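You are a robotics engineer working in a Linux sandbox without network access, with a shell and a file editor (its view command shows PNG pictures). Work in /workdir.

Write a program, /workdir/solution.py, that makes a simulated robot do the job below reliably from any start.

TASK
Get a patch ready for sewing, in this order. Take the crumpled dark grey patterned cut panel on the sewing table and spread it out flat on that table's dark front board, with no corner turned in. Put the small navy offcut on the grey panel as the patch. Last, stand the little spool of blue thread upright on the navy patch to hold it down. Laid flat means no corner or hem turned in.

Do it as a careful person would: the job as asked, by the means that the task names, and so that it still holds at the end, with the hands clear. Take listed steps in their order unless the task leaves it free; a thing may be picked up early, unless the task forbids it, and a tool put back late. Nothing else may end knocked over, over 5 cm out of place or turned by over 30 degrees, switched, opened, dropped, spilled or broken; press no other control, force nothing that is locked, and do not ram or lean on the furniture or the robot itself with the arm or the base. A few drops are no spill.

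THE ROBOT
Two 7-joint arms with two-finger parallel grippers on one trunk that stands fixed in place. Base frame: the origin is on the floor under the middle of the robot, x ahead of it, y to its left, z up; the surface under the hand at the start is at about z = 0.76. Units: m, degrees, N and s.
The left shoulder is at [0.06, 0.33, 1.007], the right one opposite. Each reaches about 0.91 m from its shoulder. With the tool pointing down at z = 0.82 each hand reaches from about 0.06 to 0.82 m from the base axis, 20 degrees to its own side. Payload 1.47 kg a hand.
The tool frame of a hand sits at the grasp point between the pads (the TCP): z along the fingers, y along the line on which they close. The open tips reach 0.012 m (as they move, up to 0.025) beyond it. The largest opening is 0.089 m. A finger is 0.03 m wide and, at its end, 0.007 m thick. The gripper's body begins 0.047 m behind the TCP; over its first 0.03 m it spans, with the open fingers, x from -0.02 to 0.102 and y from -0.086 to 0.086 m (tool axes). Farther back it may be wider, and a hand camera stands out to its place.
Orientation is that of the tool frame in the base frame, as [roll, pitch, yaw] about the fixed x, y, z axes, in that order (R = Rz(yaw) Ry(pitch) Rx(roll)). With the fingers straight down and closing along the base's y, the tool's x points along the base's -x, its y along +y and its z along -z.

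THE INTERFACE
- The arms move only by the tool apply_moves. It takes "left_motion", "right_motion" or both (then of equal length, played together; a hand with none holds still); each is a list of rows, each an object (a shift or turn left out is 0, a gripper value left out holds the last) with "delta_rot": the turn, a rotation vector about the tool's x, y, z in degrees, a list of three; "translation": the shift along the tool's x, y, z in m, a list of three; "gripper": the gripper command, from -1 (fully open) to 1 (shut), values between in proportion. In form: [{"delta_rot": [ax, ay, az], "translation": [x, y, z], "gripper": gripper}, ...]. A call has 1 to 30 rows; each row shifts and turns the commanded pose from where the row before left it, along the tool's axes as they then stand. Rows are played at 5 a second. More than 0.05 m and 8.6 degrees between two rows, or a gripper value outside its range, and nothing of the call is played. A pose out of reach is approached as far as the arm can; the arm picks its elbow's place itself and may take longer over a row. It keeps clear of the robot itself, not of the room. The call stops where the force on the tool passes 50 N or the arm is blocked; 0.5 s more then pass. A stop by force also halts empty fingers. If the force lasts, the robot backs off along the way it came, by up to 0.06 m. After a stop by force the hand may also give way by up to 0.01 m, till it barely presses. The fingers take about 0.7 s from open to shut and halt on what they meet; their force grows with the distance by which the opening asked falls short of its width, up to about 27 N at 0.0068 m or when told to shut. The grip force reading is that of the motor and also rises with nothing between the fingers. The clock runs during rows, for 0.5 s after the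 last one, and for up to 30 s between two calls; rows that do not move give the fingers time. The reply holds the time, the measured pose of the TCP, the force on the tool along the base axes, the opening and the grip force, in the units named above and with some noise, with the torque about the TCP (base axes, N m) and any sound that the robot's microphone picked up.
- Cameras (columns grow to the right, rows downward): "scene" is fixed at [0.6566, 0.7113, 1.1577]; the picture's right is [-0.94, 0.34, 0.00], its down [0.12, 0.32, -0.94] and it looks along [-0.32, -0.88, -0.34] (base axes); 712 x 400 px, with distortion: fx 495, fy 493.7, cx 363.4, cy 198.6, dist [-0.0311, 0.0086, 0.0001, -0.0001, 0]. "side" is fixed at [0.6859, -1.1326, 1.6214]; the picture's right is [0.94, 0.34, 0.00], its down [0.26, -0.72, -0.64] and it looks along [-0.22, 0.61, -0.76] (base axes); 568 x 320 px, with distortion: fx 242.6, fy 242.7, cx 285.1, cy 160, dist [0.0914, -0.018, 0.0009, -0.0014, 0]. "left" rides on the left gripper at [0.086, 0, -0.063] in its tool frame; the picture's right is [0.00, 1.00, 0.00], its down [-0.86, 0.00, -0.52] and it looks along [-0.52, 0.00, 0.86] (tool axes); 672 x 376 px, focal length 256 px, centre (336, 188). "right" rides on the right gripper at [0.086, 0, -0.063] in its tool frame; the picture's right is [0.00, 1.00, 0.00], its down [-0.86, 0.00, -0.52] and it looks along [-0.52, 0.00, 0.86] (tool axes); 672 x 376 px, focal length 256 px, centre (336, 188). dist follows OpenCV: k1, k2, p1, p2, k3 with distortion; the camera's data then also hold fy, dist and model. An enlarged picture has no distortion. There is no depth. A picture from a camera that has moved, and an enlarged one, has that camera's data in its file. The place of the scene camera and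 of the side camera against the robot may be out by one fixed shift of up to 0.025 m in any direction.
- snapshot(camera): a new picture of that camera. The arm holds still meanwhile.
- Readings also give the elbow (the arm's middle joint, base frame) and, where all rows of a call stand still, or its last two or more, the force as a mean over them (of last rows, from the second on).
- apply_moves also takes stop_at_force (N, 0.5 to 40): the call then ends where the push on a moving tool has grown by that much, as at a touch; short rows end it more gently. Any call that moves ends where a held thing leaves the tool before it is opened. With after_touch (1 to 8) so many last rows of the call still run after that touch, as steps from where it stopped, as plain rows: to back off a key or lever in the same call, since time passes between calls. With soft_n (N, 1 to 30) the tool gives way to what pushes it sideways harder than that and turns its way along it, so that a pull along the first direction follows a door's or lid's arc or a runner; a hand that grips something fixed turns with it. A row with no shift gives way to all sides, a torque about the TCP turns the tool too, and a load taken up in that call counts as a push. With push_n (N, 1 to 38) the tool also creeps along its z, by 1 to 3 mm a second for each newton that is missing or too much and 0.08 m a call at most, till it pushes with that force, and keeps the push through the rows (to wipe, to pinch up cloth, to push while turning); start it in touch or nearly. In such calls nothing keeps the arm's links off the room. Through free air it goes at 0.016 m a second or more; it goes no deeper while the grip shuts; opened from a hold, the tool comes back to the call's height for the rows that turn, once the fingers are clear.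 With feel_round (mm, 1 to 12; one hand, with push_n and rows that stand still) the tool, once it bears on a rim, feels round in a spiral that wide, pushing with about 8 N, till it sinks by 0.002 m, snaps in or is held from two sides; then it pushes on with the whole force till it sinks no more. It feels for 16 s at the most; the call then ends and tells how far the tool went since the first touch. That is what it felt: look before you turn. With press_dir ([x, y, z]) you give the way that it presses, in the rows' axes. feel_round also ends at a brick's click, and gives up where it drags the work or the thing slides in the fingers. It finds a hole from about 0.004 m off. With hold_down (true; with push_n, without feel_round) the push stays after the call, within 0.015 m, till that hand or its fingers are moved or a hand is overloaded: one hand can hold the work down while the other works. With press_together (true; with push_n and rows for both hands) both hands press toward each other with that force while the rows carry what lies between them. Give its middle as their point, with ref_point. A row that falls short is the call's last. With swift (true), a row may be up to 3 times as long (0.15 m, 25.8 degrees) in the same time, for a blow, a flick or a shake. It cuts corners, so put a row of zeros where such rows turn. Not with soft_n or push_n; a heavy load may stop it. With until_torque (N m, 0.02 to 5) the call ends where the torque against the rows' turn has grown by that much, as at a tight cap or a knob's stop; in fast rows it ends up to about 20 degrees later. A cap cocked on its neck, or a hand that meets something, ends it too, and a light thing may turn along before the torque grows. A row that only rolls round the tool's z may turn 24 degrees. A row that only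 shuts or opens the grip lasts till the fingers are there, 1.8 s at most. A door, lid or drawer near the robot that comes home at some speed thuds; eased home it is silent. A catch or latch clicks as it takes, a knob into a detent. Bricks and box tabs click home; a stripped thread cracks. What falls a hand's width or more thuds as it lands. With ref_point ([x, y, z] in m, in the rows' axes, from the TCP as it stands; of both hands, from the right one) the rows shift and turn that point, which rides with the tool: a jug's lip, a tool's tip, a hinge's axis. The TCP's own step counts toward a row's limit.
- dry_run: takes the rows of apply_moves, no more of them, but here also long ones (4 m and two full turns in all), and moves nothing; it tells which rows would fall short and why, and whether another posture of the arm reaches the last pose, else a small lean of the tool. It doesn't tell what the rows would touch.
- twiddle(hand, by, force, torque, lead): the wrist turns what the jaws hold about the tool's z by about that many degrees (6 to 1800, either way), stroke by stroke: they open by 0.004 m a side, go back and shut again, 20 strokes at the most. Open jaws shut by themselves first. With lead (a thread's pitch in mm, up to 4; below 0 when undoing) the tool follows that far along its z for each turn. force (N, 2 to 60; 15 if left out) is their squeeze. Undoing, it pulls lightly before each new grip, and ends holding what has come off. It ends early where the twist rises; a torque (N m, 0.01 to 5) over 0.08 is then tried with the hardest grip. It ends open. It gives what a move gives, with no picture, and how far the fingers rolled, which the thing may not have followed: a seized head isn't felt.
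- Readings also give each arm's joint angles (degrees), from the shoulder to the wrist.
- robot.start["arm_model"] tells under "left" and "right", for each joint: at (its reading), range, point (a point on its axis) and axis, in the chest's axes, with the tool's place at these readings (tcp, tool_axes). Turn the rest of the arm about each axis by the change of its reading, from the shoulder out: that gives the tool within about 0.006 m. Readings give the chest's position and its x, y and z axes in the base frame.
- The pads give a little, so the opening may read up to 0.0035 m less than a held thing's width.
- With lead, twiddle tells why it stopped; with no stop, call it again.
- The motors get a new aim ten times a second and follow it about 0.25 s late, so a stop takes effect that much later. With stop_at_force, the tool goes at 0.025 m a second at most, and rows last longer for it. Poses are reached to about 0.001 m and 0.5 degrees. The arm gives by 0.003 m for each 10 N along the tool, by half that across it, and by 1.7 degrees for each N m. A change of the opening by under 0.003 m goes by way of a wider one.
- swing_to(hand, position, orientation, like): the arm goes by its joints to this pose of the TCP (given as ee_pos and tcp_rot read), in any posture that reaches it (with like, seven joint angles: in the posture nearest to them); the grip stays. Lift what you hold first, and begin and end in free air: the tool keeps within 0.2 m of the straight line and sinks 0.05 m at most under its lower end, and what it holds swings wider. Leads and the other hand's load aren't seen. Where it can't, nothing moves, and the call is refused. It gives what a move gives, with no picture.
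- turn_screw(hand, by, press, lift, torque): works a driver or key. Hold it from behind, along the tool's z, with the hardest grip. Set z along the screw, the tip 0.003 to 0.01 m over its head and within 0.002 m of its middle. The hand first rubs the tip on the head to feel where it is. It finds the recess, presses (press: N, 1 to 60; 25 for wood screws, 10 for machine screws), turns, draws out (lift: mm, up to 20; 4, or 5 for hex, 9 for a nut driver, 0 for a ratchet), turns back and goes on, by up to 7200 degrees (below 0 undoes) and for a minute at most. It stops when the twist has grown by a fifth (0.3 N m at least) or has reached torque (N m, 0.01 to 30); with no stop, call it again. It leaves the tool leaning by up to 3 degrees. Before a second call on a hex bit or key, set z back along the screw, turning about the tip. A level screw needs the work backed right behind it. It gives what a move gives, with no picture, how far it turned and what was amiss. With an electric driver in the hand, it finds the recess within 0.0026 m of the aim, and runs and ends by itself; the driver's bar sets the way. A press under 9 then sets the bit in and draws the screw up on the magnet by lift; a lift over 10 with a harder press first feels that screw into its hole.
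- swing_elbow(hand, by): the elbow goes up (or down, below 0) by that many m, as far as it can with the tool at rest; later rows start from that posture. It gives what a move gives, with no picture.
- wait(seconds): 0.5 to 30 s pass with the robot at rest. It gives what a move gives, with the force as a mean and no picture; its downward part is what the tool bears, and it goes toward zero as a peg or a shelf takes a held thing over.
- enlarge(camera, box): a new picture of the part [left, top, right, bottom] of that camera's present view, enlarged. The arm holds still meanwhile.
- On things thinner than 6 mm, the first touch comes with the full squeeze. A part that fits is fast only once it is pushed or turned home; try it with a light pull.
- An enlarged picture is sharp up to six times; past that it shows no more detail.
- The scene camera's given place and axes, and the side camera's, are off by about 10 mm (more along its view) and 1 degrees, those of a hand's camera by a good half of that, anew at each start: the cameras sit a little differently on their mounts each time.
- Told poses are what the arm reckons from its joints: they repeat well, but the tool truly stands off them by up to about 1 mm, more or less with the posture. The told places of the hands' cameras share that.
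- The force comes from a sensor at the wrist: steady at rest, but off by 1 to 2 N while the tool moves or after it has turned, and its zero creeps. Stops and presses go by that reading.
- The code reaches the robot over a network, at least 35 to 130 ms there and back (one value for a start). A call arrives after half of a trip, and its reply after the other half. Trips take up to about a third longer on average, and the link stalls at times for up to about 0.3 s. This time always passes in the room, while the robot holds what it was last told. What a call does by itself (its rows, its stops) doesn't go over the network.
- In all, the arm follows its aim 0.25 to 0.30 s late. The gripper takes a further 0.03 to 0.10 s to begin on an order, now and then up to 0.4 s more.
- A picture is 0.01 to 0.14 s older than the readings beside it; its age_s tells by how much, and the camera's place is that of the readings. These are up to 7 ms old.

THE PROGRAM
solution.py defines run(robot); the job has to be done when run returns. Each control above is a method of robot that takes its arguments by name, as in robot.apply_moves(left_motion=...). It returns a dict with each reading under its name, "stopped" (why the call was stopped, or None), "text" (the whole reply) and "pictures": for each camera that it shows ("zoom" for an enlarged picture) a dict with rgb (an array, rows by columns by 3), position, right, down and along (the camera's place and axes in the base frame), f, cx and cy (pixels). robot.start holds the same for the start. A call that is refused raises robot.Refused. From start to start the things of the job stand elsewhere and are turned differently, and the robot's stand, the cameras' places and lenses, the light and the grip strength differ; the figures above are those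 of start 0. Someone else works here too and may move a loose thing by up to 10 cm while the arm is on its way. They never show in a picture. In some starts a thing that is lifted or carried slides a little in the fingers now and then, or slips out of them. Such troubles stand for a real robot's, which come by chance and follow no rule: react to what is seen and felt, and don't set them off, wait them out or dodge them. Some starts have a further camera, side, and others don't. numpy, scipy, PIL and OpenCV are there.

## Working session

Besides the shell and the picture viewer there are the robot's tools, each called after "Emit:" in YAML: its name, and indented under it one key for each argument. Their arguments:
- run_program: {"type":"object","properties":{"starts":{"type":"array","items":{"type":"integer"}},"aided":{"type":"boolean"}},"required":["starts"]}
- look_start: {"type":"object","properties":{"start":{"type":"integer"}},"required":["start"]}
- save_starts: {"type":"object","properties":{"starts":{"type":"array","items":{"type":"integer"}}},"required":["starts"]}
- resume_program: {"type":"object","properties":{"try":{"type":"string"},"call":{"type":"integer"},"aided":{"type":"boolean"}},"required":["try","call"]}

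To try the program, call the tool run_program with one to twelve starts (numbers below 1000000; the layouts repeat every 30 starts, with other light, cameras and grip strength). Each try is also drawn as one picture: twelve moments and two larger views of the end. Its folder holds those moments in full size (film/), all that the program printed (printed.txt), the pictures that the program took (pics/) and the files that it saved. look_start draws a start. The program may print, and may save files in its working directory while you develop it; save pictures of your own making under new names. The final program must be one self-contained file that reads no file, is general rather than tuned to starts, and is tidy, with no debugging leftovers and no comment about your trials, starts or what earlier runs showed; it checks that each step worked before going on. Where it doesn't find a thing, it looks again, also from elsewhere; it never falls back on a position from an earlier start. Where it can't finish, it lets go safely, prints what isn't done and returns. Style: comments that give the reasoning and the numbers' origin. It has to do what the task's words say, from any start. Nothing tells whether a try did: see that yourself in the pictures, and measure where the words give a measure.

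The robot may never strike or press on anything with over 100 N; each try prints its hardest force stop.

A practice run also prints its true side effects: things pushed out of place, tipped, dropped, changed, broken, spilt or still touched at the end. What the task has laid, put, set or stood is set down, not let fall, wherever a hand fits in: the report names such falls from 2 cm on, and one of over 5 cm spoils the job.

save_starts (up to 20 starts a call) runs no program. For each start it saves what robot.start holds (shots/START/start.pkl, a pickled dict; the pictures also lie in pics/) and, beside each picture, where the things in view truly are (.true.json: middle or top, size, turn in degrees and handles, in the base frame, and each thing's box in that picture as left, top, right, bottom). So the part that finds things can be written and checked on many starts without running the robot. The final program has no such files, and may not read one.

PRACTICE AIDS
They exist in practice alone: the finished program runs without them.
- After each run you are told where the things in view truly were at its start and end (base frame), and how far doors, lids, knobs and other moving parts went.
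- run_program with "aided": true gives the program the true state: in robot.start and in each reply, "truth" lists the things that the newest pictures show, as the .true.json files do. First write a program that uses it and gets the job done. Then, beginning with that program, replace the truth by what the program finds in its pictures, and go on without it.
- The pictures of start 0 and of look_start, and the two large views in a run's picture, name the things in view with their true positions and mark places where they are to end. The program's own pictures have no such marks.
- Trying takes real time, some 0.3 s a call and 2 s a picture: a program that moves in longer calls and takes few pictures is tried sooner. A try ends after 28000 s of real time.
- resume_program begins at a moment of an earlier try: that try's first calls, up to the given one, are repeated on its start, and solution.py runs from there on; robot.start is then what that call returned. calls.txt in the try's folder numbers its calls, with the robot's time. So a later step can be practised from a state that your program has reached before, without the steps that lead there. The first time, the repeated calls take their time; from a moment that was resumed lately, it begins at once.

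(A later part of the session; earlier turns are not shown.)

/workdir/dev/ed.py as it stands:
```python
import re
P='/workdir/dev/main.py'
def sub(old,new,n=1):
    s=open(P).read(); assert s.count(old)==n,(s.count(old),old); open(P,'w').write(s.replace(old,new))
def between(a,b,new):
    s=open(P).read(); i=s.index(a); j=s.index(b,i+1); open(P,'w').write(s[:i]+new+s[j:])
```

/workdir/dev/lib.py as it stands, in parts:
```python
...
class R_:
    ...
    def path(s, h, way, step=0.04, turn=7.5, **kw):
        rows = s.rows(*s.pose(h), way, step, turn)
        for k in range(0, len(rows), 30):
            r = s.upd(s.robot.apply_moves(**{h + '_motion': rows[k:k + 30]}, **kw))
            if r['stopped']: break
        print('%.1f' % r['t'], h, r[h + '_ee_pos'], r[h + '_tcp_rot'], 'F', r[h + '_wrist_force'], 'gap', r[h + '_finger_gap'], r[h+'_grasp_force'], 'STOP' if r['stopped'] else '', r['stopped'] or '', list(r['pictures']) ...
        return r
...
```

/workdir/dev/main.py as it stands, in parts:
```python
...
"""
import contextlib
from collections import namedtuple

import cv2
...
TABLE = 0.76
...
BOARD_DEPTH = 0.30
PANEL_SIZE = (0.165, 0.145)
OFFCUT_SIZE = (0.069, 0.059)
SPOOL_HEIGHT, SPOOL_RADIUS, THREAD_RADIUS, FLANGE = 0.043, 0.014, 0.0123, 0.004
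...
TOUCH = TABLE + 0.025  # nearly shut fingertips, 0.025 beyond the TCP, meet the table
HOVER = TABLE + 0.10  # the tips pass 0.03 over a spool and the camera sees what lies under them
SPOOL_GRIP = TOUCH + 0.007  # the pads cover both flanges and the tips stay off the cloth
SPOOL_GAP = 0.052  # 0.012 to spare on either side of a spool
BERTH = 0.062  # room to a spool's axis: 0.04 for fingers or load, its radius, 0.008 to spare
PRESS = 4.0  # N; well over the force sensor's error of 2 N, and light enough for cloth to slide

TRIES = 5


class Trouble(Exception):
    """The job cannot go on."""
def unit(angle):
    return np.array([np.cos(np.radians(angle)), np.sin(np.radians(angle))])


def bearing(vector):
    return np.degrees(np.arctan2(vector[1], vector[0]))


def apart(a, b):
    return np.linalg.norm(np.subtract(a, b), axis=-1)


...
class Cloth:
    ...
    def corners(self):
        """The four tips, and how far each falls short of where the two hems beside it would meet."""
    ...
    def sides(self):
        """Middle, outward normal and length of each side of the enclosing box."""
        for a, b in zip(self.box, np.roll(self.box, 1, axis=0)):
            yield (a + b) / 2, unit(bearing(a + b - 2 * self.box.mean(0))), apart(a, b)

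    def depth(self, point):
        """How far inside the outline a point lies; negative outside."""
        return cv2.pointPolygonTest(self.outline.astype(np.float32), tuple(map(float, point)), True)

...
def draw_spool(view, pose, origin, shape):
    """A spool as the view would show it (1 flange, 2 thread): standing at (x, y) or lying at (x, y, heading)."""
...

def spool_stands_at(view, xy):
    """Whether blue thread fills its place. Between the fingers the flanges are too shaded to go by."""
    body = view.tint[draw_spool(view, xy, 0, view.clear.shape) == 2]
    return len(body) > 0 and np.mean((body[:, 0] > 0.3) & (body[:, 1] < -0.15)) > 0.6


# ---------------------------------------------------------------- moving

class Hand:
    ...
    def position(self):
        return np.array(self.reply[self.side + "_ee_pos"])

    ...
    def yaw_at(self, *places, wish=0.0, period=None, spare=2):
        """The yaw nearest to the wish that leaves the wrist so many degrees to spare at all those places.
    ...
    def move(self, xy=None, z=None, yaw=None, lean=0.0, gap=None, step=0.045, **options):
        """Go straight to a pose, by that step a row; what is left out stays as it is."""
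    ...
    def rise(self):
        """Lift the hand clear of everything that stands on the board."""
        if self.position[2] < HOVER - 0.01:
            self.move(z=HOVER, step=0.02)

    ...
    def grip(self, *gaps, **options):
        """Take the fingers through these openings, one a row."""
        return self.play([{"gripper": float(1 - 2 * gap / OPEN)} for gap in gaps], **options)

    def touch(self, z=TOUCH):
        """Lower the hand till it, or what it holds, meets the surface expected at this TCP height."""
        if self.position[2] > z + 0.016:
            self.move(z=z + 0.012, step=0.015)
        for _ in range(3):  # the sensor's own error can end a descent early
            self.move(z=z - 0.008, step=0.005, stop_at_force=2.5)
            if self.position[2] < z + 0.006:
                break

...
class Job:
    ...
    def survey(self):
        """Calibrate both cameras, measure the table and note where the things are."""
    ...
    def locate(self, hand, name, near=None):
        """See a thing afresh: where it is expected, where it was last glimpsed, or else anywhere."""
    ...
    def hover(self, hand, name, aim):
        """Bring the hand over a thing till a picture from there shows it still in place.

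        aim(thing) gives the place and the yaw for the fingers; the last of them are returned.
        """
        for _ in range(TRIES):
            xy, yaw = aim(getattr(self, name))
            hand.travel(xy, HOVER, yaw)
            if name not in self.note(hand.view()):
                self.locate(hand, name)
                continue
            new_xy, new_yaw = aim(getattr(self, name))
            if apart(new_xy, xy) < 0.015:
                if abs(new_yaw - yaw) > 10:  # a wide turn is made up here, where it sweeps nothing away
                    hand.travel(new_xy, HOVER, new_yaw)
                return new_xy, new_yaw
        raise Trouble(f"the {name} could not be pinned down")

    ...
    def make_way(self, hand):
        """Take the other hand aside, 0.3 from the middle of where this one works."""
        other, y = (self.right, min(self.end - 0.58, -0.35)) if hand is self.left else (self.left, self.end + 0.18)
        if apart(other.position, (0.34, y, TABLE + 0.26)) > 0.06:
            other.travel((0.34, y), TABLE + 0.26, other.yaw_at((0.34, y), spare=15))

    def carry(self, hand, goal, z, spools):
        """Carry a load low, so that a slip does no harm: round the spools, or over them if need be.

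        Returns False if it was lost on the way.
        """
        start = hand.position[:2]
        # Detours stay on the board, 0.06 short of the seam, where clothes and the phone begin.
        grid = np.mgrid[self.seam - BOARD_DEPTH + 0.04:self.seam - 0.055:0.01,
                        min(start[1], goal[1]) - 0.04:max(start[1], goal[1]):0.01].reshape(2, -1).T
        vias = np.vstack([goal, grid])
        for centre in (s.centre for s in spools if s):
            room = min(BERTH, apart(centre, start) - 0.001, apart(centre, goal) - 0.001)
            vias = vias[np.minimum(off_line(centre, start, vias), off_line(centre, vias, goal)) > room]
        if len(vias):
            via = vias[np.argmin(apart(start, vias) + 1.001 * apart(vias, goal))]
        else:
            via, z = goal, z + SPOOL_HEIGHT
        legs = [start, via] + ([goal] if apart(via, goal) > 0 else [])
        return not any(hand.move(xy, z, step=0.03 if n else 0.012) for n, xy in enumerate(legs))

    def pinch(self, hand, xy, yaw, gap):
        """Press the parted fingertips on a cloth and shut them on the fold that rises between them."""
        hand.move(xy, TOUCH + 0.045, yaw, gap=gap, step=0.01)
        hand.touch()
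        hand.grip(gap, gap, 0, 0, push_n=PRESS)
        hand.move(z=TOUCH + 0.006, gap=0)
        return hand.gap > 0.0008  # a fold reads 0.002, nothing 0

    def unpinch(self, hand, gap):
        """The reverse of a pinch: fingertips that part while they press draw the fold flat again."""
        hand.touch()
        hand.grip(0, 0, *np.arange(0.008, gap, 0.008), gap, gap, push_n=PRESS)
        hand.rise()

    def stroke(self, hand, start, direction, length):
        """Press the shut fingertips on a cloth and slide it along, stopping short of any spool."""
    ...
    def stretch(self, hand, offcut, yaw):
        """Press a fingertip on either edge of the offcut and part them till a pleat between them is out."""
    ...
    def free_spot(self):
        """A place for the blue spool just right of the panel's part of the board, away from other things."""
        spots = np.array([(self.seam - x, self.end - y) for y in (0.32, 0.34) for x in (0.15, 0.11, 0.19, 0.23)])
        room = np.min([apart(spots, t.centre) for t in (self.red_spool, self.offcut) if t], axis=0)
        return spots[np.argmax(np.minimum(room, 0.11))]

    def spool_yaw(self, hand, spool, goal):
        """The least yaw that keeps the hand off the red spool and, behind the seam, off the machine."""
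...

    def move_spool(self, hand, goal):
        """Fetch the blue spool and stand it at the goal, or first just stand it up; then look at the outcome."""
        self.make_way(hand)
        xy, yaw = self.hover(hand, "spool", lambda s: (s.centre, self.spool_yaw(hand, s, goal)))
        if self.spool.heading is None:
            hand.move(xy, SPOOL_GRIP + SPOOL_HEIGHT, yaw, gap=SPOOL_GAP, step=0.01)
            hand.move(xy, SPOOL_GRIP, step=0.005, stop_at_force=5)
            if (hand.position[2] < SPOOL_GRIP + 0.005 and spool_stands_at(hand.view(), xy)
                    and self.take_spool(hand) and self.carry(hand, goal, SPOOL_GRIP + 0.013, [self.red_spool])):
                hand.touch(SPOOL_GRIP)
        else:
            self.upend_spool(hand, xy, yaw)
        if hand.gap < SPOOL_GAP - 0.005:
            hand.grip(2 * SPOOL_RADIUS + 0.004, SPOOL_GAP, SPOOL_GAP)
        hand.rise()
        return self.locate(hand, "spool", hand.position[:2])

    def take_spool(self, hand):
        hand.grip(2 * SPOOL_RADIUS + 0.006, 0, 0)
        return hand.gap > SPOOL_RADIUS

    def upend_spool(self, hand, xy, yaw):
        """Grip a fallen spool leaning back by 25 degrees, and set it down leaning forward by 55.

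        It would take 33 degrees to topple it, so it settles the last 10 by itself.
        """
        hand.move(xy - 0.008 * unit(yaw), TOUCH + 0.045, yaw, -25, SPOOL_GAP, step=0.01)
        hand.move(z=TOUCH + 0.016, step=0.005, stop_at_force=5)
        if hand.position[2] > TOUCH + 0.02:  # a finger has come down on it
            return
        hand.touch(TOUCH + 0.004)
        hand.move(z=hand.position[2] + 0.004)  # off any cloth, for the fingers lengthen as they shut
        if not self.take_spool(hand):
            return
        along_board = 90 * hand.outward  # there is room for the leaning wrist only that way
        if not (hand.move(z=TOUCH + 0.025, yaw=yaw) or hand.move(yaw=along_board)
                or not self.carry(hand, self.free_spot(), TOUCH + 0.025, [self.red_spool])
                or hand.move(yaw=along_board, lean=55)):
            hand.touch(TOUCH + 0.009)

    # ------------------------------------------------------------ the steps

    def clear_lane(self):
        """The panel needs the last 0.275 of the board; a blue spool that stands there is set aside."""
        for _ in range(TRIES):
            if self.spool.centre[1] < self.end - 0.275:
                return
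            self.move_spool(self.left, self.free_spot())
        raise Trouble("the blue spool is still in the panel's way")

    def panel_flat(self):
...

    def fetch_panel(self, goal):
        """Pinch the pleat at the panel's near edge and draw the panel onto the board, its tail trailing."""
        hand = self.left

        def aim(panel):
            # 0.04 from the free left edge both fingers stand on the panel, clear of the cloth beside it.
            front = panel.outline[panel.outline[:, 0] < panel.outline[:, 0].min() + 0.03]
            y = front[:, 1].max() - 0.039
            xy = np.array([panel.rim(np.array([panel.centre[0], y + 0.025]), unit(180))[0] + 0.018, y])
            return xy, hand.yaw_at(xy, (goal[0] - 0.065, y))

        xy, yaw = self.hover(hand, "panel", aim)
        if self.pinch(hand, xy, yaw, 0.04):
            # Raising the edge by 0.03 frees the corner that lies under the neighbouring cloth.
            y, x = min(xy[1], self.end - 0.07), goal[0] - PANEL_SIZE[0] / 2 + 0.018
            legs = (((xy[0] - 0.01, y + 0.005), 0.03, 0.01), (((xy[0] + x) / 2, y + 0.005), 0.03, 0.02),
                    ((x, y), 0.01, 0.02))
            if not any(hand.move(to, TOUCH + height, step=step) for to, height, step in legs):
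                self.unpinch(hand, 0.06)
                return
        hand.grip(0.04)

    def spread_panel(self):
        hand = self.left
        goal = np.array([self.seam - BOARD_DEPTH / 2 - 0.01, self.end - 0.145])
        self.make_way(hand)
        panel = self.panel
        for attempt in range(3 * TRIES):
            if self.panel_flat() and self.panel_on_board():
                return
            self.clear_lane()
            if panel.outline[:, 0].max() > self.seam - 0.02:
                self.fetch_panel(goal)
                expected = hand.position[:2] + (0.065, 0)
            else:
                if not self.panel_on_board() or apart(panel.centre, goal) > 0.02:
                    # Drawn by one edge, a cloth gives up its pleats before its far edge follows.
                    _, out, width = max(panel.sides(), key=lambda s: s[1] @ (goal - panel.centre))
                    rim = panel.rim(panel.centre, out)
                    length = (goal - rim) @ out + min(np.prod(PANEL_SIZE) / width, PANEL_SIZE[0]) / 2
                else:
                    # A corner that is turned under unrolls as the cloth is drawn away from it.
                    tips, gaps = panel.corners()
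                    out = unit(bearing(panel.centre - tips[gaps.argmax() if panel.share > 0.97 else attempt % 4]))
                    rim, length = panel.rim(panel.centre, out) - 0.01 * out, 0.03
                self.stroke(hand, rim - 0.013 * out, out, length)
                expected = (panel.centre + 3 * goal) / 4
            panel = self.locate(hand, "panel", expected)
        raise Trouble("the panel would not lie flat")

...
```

```bash
cd /workdir && cp dev/main.py dev/main_013.py
cat > /tmp/e.py <<'E'
import sys; sys.path.insert(0,'/workdir/dev')
from ed import *
sub("import contextlib\n","import contextlib\nimport itertools\n")
sub("SPOOL_GRIP = TOUCH + 0.007  # the pads cover both flanges and the tips stay off the cloth","SPOOL_GRIP = TOUCH + 0.011  # the pads cover three quarters of a spool and the tips stay off any cloth")
sub("TRIES = 5\n","STEPS = (\"spreading the grey panel\", \"laying the navy patch on it\", \"standing the blue spool on the patch\")\n")
sub('''        for _ in range(TRIES):
            xy, yaw = aim(getattr(self, name))''','''        for _ in range(5):
            xy, yaw = aim(getattr(self, name))''')
between("def spool_stands_at","# ---------------------------------------------------------------- moving",'''def thread_share(view, place):
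    """How much of these pixels blue thread fills. Between the fingers the flanges are too shaded to go by."""
    blue, red, _ = view.tint[place].T
    return np.count_nonzero((blue > 0.3) & (red < -0.15)) / max(len(blue), 1)


''')
sub('''    def touch(self, z=TOUCH):
        """Lower the hand till it, or what it holds, meets the surface expected at this TCP height."""
        if self.position[2] > z + 0.016:
            self.move(z=z + 0.012, step=0.015)
''','''    def touch(self, z=TOUCH, margin=0.012):
        """Lower the hand till it, or what it holds, meets the surface expected at this TCP height."""
        if self.position[2] > z + margin + 0.004:
            self.move(z=z + margin, step=0.015)
''')
sub('''        """Carry a load low, so that a slip does no harm: round the spools, or over them if need be.

        Returns False if it was lost on the way.
        """''','''        """Carry a load round the spools, or over them if need be; returns False if it did not get there."""''')
sub("        return hand.gap > 0.0008  # a fold reads 0.002, nothing 0\n","        return hand.gap > FOLD\n")
sub("PRESS = 4.0 ","FOLD = 0.0008  # the opening reads 0.002 on a fold of cloth and 0 on nothing\nPRESS = 4.0 ")
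between("    def move_spool(self","    def take_spool",'''    def move_spool(self, hand, goal):
        """Take the blue spool toward the goal, or stand it up if it has fallen; then look at the outcome."""
        xy, yaw = self.hover(hand, "spool", lambda s: (s.centre, self.spool_yaw(hand, s, goal)))
        if self.spool.heading is None:
            hand.move(xy, SPOOL_GRIP + SPOOL_HEIGHT, yaw, gap=SPOOL_GAP, step=0.01)
            hand.move(xy, SPOOL_GRIP, step=0.005, stop_at_force=5)
            view = hand.view()
            place = draw_spool(view, xy, 0, view.clear.shape) == 2
            if hand.position[2] < SPOOL_GRIP + 0.005 and thread_share(view, place) > 0.6 and self.take_spool(hand):
                self.bring_spool(hand, goal, place)
        else:
            self.upend_spool(hand, xy, yaw)
        if hand.gap < SPOOL_GAP - 0.005:
            hand.grip(2 * SPOOL_RADIUS + 0.004, SPOOL_GAP, SPOOL_GAP)
        self.locate(hand, "spool", hand.position[:2])

    def bring_spool(self, hand, goal, place):
        """Carry the spool, whose thread fills that place in the picture, and set it down.

        Over the bare board it goes low, where a slip leaves it upright. Over cloth it goes higher,
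        or sliding down in the fingers it would plough the cloth up. One that has slid by then is
        set down short of the cloth, to be gripped anew.
        """
        as_gripped = thread_share(hand.view(), place)
        bare = itertools.takewhile(lambda p: self.panel.depth(p) < -0.045, np.linspace(hand.position[:2], goal, 50))
        stops = [p for p in bare if not self.red_spool or apart(p, self.red_spool.centre) > BERTH]
        if stops:
            self.carry(hand, stops[-1], SPOOL_GRIP + 0.015, [self.red_spool])
        if apart(hand.position[:2], goal) > 0.005 and thread_share(hand.view(), place) > as_gripped - 0.15:
            self.carry(hand, goal, SPOOL_GRIP + 0.028, [self.red_spool])
        if hand.gap > SPOOL_RADIUS:
            hand.touch(SPOOL_GRIP, margin=0.03)

''')
s=open(P).read(); i=s.index("    # ------------------------------------------------------------ the steps")
old=s[i:]
fetch=old[old.index("    def fetch_panel"):old.index("    def spread_panel")]
s=s[:i]+'''    # ------------------------------------------------------------ the steps

'''+fetch+'''    def spread_panel(self, attempt):
        """One move toward a flat panel: clear its way, fetch it, or stroke it out."""
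        hand, panel = self.left, self.panel
        goal = np.array([self.seam - BOARD_DEPTH / 2 - 0.01, self.end - 0.145])
        self.make_way(hand)
        if self.spool.centre[1] > self.end - 0.275:  # the panel and the stroking fingers need that much
            self.move_spool(hand, self.free_spot())
        elif panel.outline[:, 0].max() > self.seam - 0.02:
            self.fetch_panel(goal)
            self.locate(hand, "panel", hand.position[:2] + (0.065, 0))
        else:
            if not self.panel_on_board() or apart(panel.centre, goal) > 0.02:
                # Drawn by one edge, a cloth gives up its pleats before its far edge follows.
                _, out, width = max(panel.sides(), key=lambda s: s[1] @ (goal - panel.centre))
                rim = panel.rim(panel.centre, out)
                length = (goal - rim) @ out + min(np.prod(PANEL_SIZE) / width, PANEL_SIZE[0]) / 2
            else:
                # A corner that is turned under unrolls as the cloth is drawn away from it.
                tips, gaps = panel.corners()
                out = unit(bearing(panel.centre - tips[gaps.argmax() if panel.share > 0.97 else attempt % 4]))
                rim, length = panel.rim(panel.centre, out) - 0.01 * out, 0.03
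            self.stroke(hand, rim - 0.013 * out, out, length)
            self.locate(hand, "panel", (panel.centre + 3 * goal) / 4)

    def lay_patch(self, attempt):
        """Pinch the offcut by a long edge, carry it hanging, and lay it on the panel with the rest trailing."""
        hand, goal, spools = self.right, self.panel.centre, [self.spool, self.red_spool]
        self.make_way(hand)
        if self.panel.depth(self.spool.centre) > -SPOOL_RADIUS:
            self.move_spool(hand, self.free_spot())
            return

        def aim(offcut):
            _, lengthwise, _ = min(offcut.sides(), key=lambda s: s[2])
            return offcut.centre, hand.yaw_at(offcut.centre, goal, wish=bearing(lengthwise), period=180)

        def room(out):
            return min(BERTH, *(apart(s.centre, centre + 0.014 * out) for s in spools if s))

        centre, yaw = self.hover(hand, "offcut", aim)
        if self.offcut.share < 0.8:  # it has been dropped
            self.stretch(hand, self.offcut, yaw)
            centre, yaw = self.hover(hand, "offcut", aim)
        # The edges take turns, unless a spool stands close to one of them.
        spools = [self.spool, self.red_spool]
        out = max((unit(yaw + 180 * attempt + turn) for turn in (90, -90)), key=room)
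        if self.pinch(hand, self.offcut.rim(centre, out) - 0.016 * out, yaw, 0.018):
            # It hangs 0.037 below the fingertips. Going 0.055 ahead while it sinks draws it out
            # flat, and the last 0.004 back turn the short flap ahead of the fingers outward.
            end = goal + (OFFCUT_SIZE[1] / 2 - 0.016) * out
            if self.carry(hand, end - 0.055 * out, TOUCH + 0.047, spools):
                for ahead, height, step in ((-0.025, 0.027, 0.008), (0.004, 0.011, 0.008), (0, 0.005, 0.004)):
                    if hand.move(end + ahead * out, TOUCH + height, step=step):
                        break
        self.unpinch(hand, 0.024)
        self.locate(hand, "offcut", hand.position[:2])

    def panel_on_board(self):
        low, high = self.panel.outline.min(0), self.panel.outline.max(0)
        return low[0] > self.seam - BOARD_DEPTH + 0.015 and high[0] < self.seam - 0.04 and high[1] < self.end - 0.05

    def progress(self):
        """How many of the steps hold, by what was last seen.

        A flat cloth measures its full area within 0.02, and blur takes up to 0.003 off the panel's
        corners and 0.005 off the offcut's; the least that can stay turned in takes 0.006.
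        """
        panel, offcut, spool = self.panel, self.offcut, self.spool
        if not (panel and offcut and spool):
            return 0
        return [panel.share > 0.97 and panel.corners()[1].max() < 0.004 and self.panel_on_board(),
                offcut.share > 0.93 and offcut.corners()[1].max() < 0.007 and apart(offcut.centre, panel.centre) < 0.025,
                spool.heading is None and offcut.depth(spool.centre) > SPOOL_RADIUS + 0.004,
                False].index(False)

    def work(self):
        """Keep working on the first step that does not hold, and go back if an earlier one gets spoilt."""
        step = attempt = 0
        for _ in range(30):
            if step == 0:
                self.spread_panel(attempt)
            elif step == 1:
                self.lay_patch(attempt)
            else:
                self.move_spool(self.right, self.offcut.centre)
            if not step <= self.progress() < len(STEPS):  # going back or finishing takes a second look
                self.locate(self.right, "panel", self.panel.centre)
            reached = min(self.progress(), step + 1)
            if reached == len(STEPS):
                return
            step, attempt = reached, attempt + 1 if reached == step else 0
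        raise Trouble("repeated attempts did not get it right")

    def let_go(self):
        for hand in (self.left, self.right):
            if hand.position[2] < HOVER - 0.01:
                hand.grip(max(hand.gap, 0.045))
            hand.move(z=max(hand.position[2], TABLE + 0.22), step=0.03)


def run(robot):
    job = Job(robot)
    try:
        job.survey()
        job.work()
        print("Done: the panel lies flat on the board, the patch on it, and the spool stands on the patch.")
    except (Trouble, robot.Refused) as reason:
        print(f"Not done: {', '.join(STEPS[job.progress():]) or 'the last check'} ({reason}).")
    finally:
        job.let_go()
'''
open(P,'w').write(s)
sub('''        hand.touch()
        hand.grip(0, 0, *np.arange(0.008, gap, 0.008), gap, gap, push_n=PRESS)
        hand.rise()
''','''        if hand.gap > FOLD:
            hand.touch()
            hand.grip(0, 0, *np.arange(0.008, gap, 0.008), gap, gap, push_n=PRESS)
        else:  # the cloth has slipped out
            hand.grip(gap)
        hand.rise()
''')
sub('''            legs = (((xy[0] - 0.01, y + 0.005), 0.03, 0.01), (((xy[0] + x) / 2, y + 0.005), 0.03, 0.02),
                    ((x, y), 0.01, 0.02))
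            if not any(hand.move(to, TOUCH + height, step=step) for to, height, step in legs):
                self.unpinch(hand, 0.06)
                return
        hand.grip(0.04)
''','''            for to, height, step in (((xy[0] - 0.01, y + 0.005), 0.03, 0.01),
                                     (((xy[0] + x) / 2, y + 0.005), 0.03, 0.02), ((x, y), 0.01, 0.02)):
                if hand.move(to, TOUCH + height, step=step):
                    break
        self.unpinch(hand, 0.06)
''')
sub("        hand, goal, spools = self.right, self.panel.centre, [self.spool, self.red_spool]\n","        hand, goal = self.right, self.panel.centre\n")
E
python3 /tmp/e.py && python3 -m pyflakes dev/main.py; awk 'length>120' dev/main.py; cat dev/main.py dev/log.py > solution.py; grep -h " l " runs/01[23]_*/log.txt | grep -A4 -E "gap 0.00[1-9].*push_n" | grep -o "gap [0-9.]*" | sort | uniq -c | head -12
```

```text
                offcut.share > 0.93 and offcut.corners()[1].max() < 0.007 and apart(offcut.centre, panel.centre) < 0.025,
      5 gap 0.0019
      5 gap 0.002
      5 gap 0.0021
      5 gap 0.0022
     10 gap 0.0023
     25 gap 0.0024
     20 gap 0.0025
python3.13: No module named pyflakes
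```

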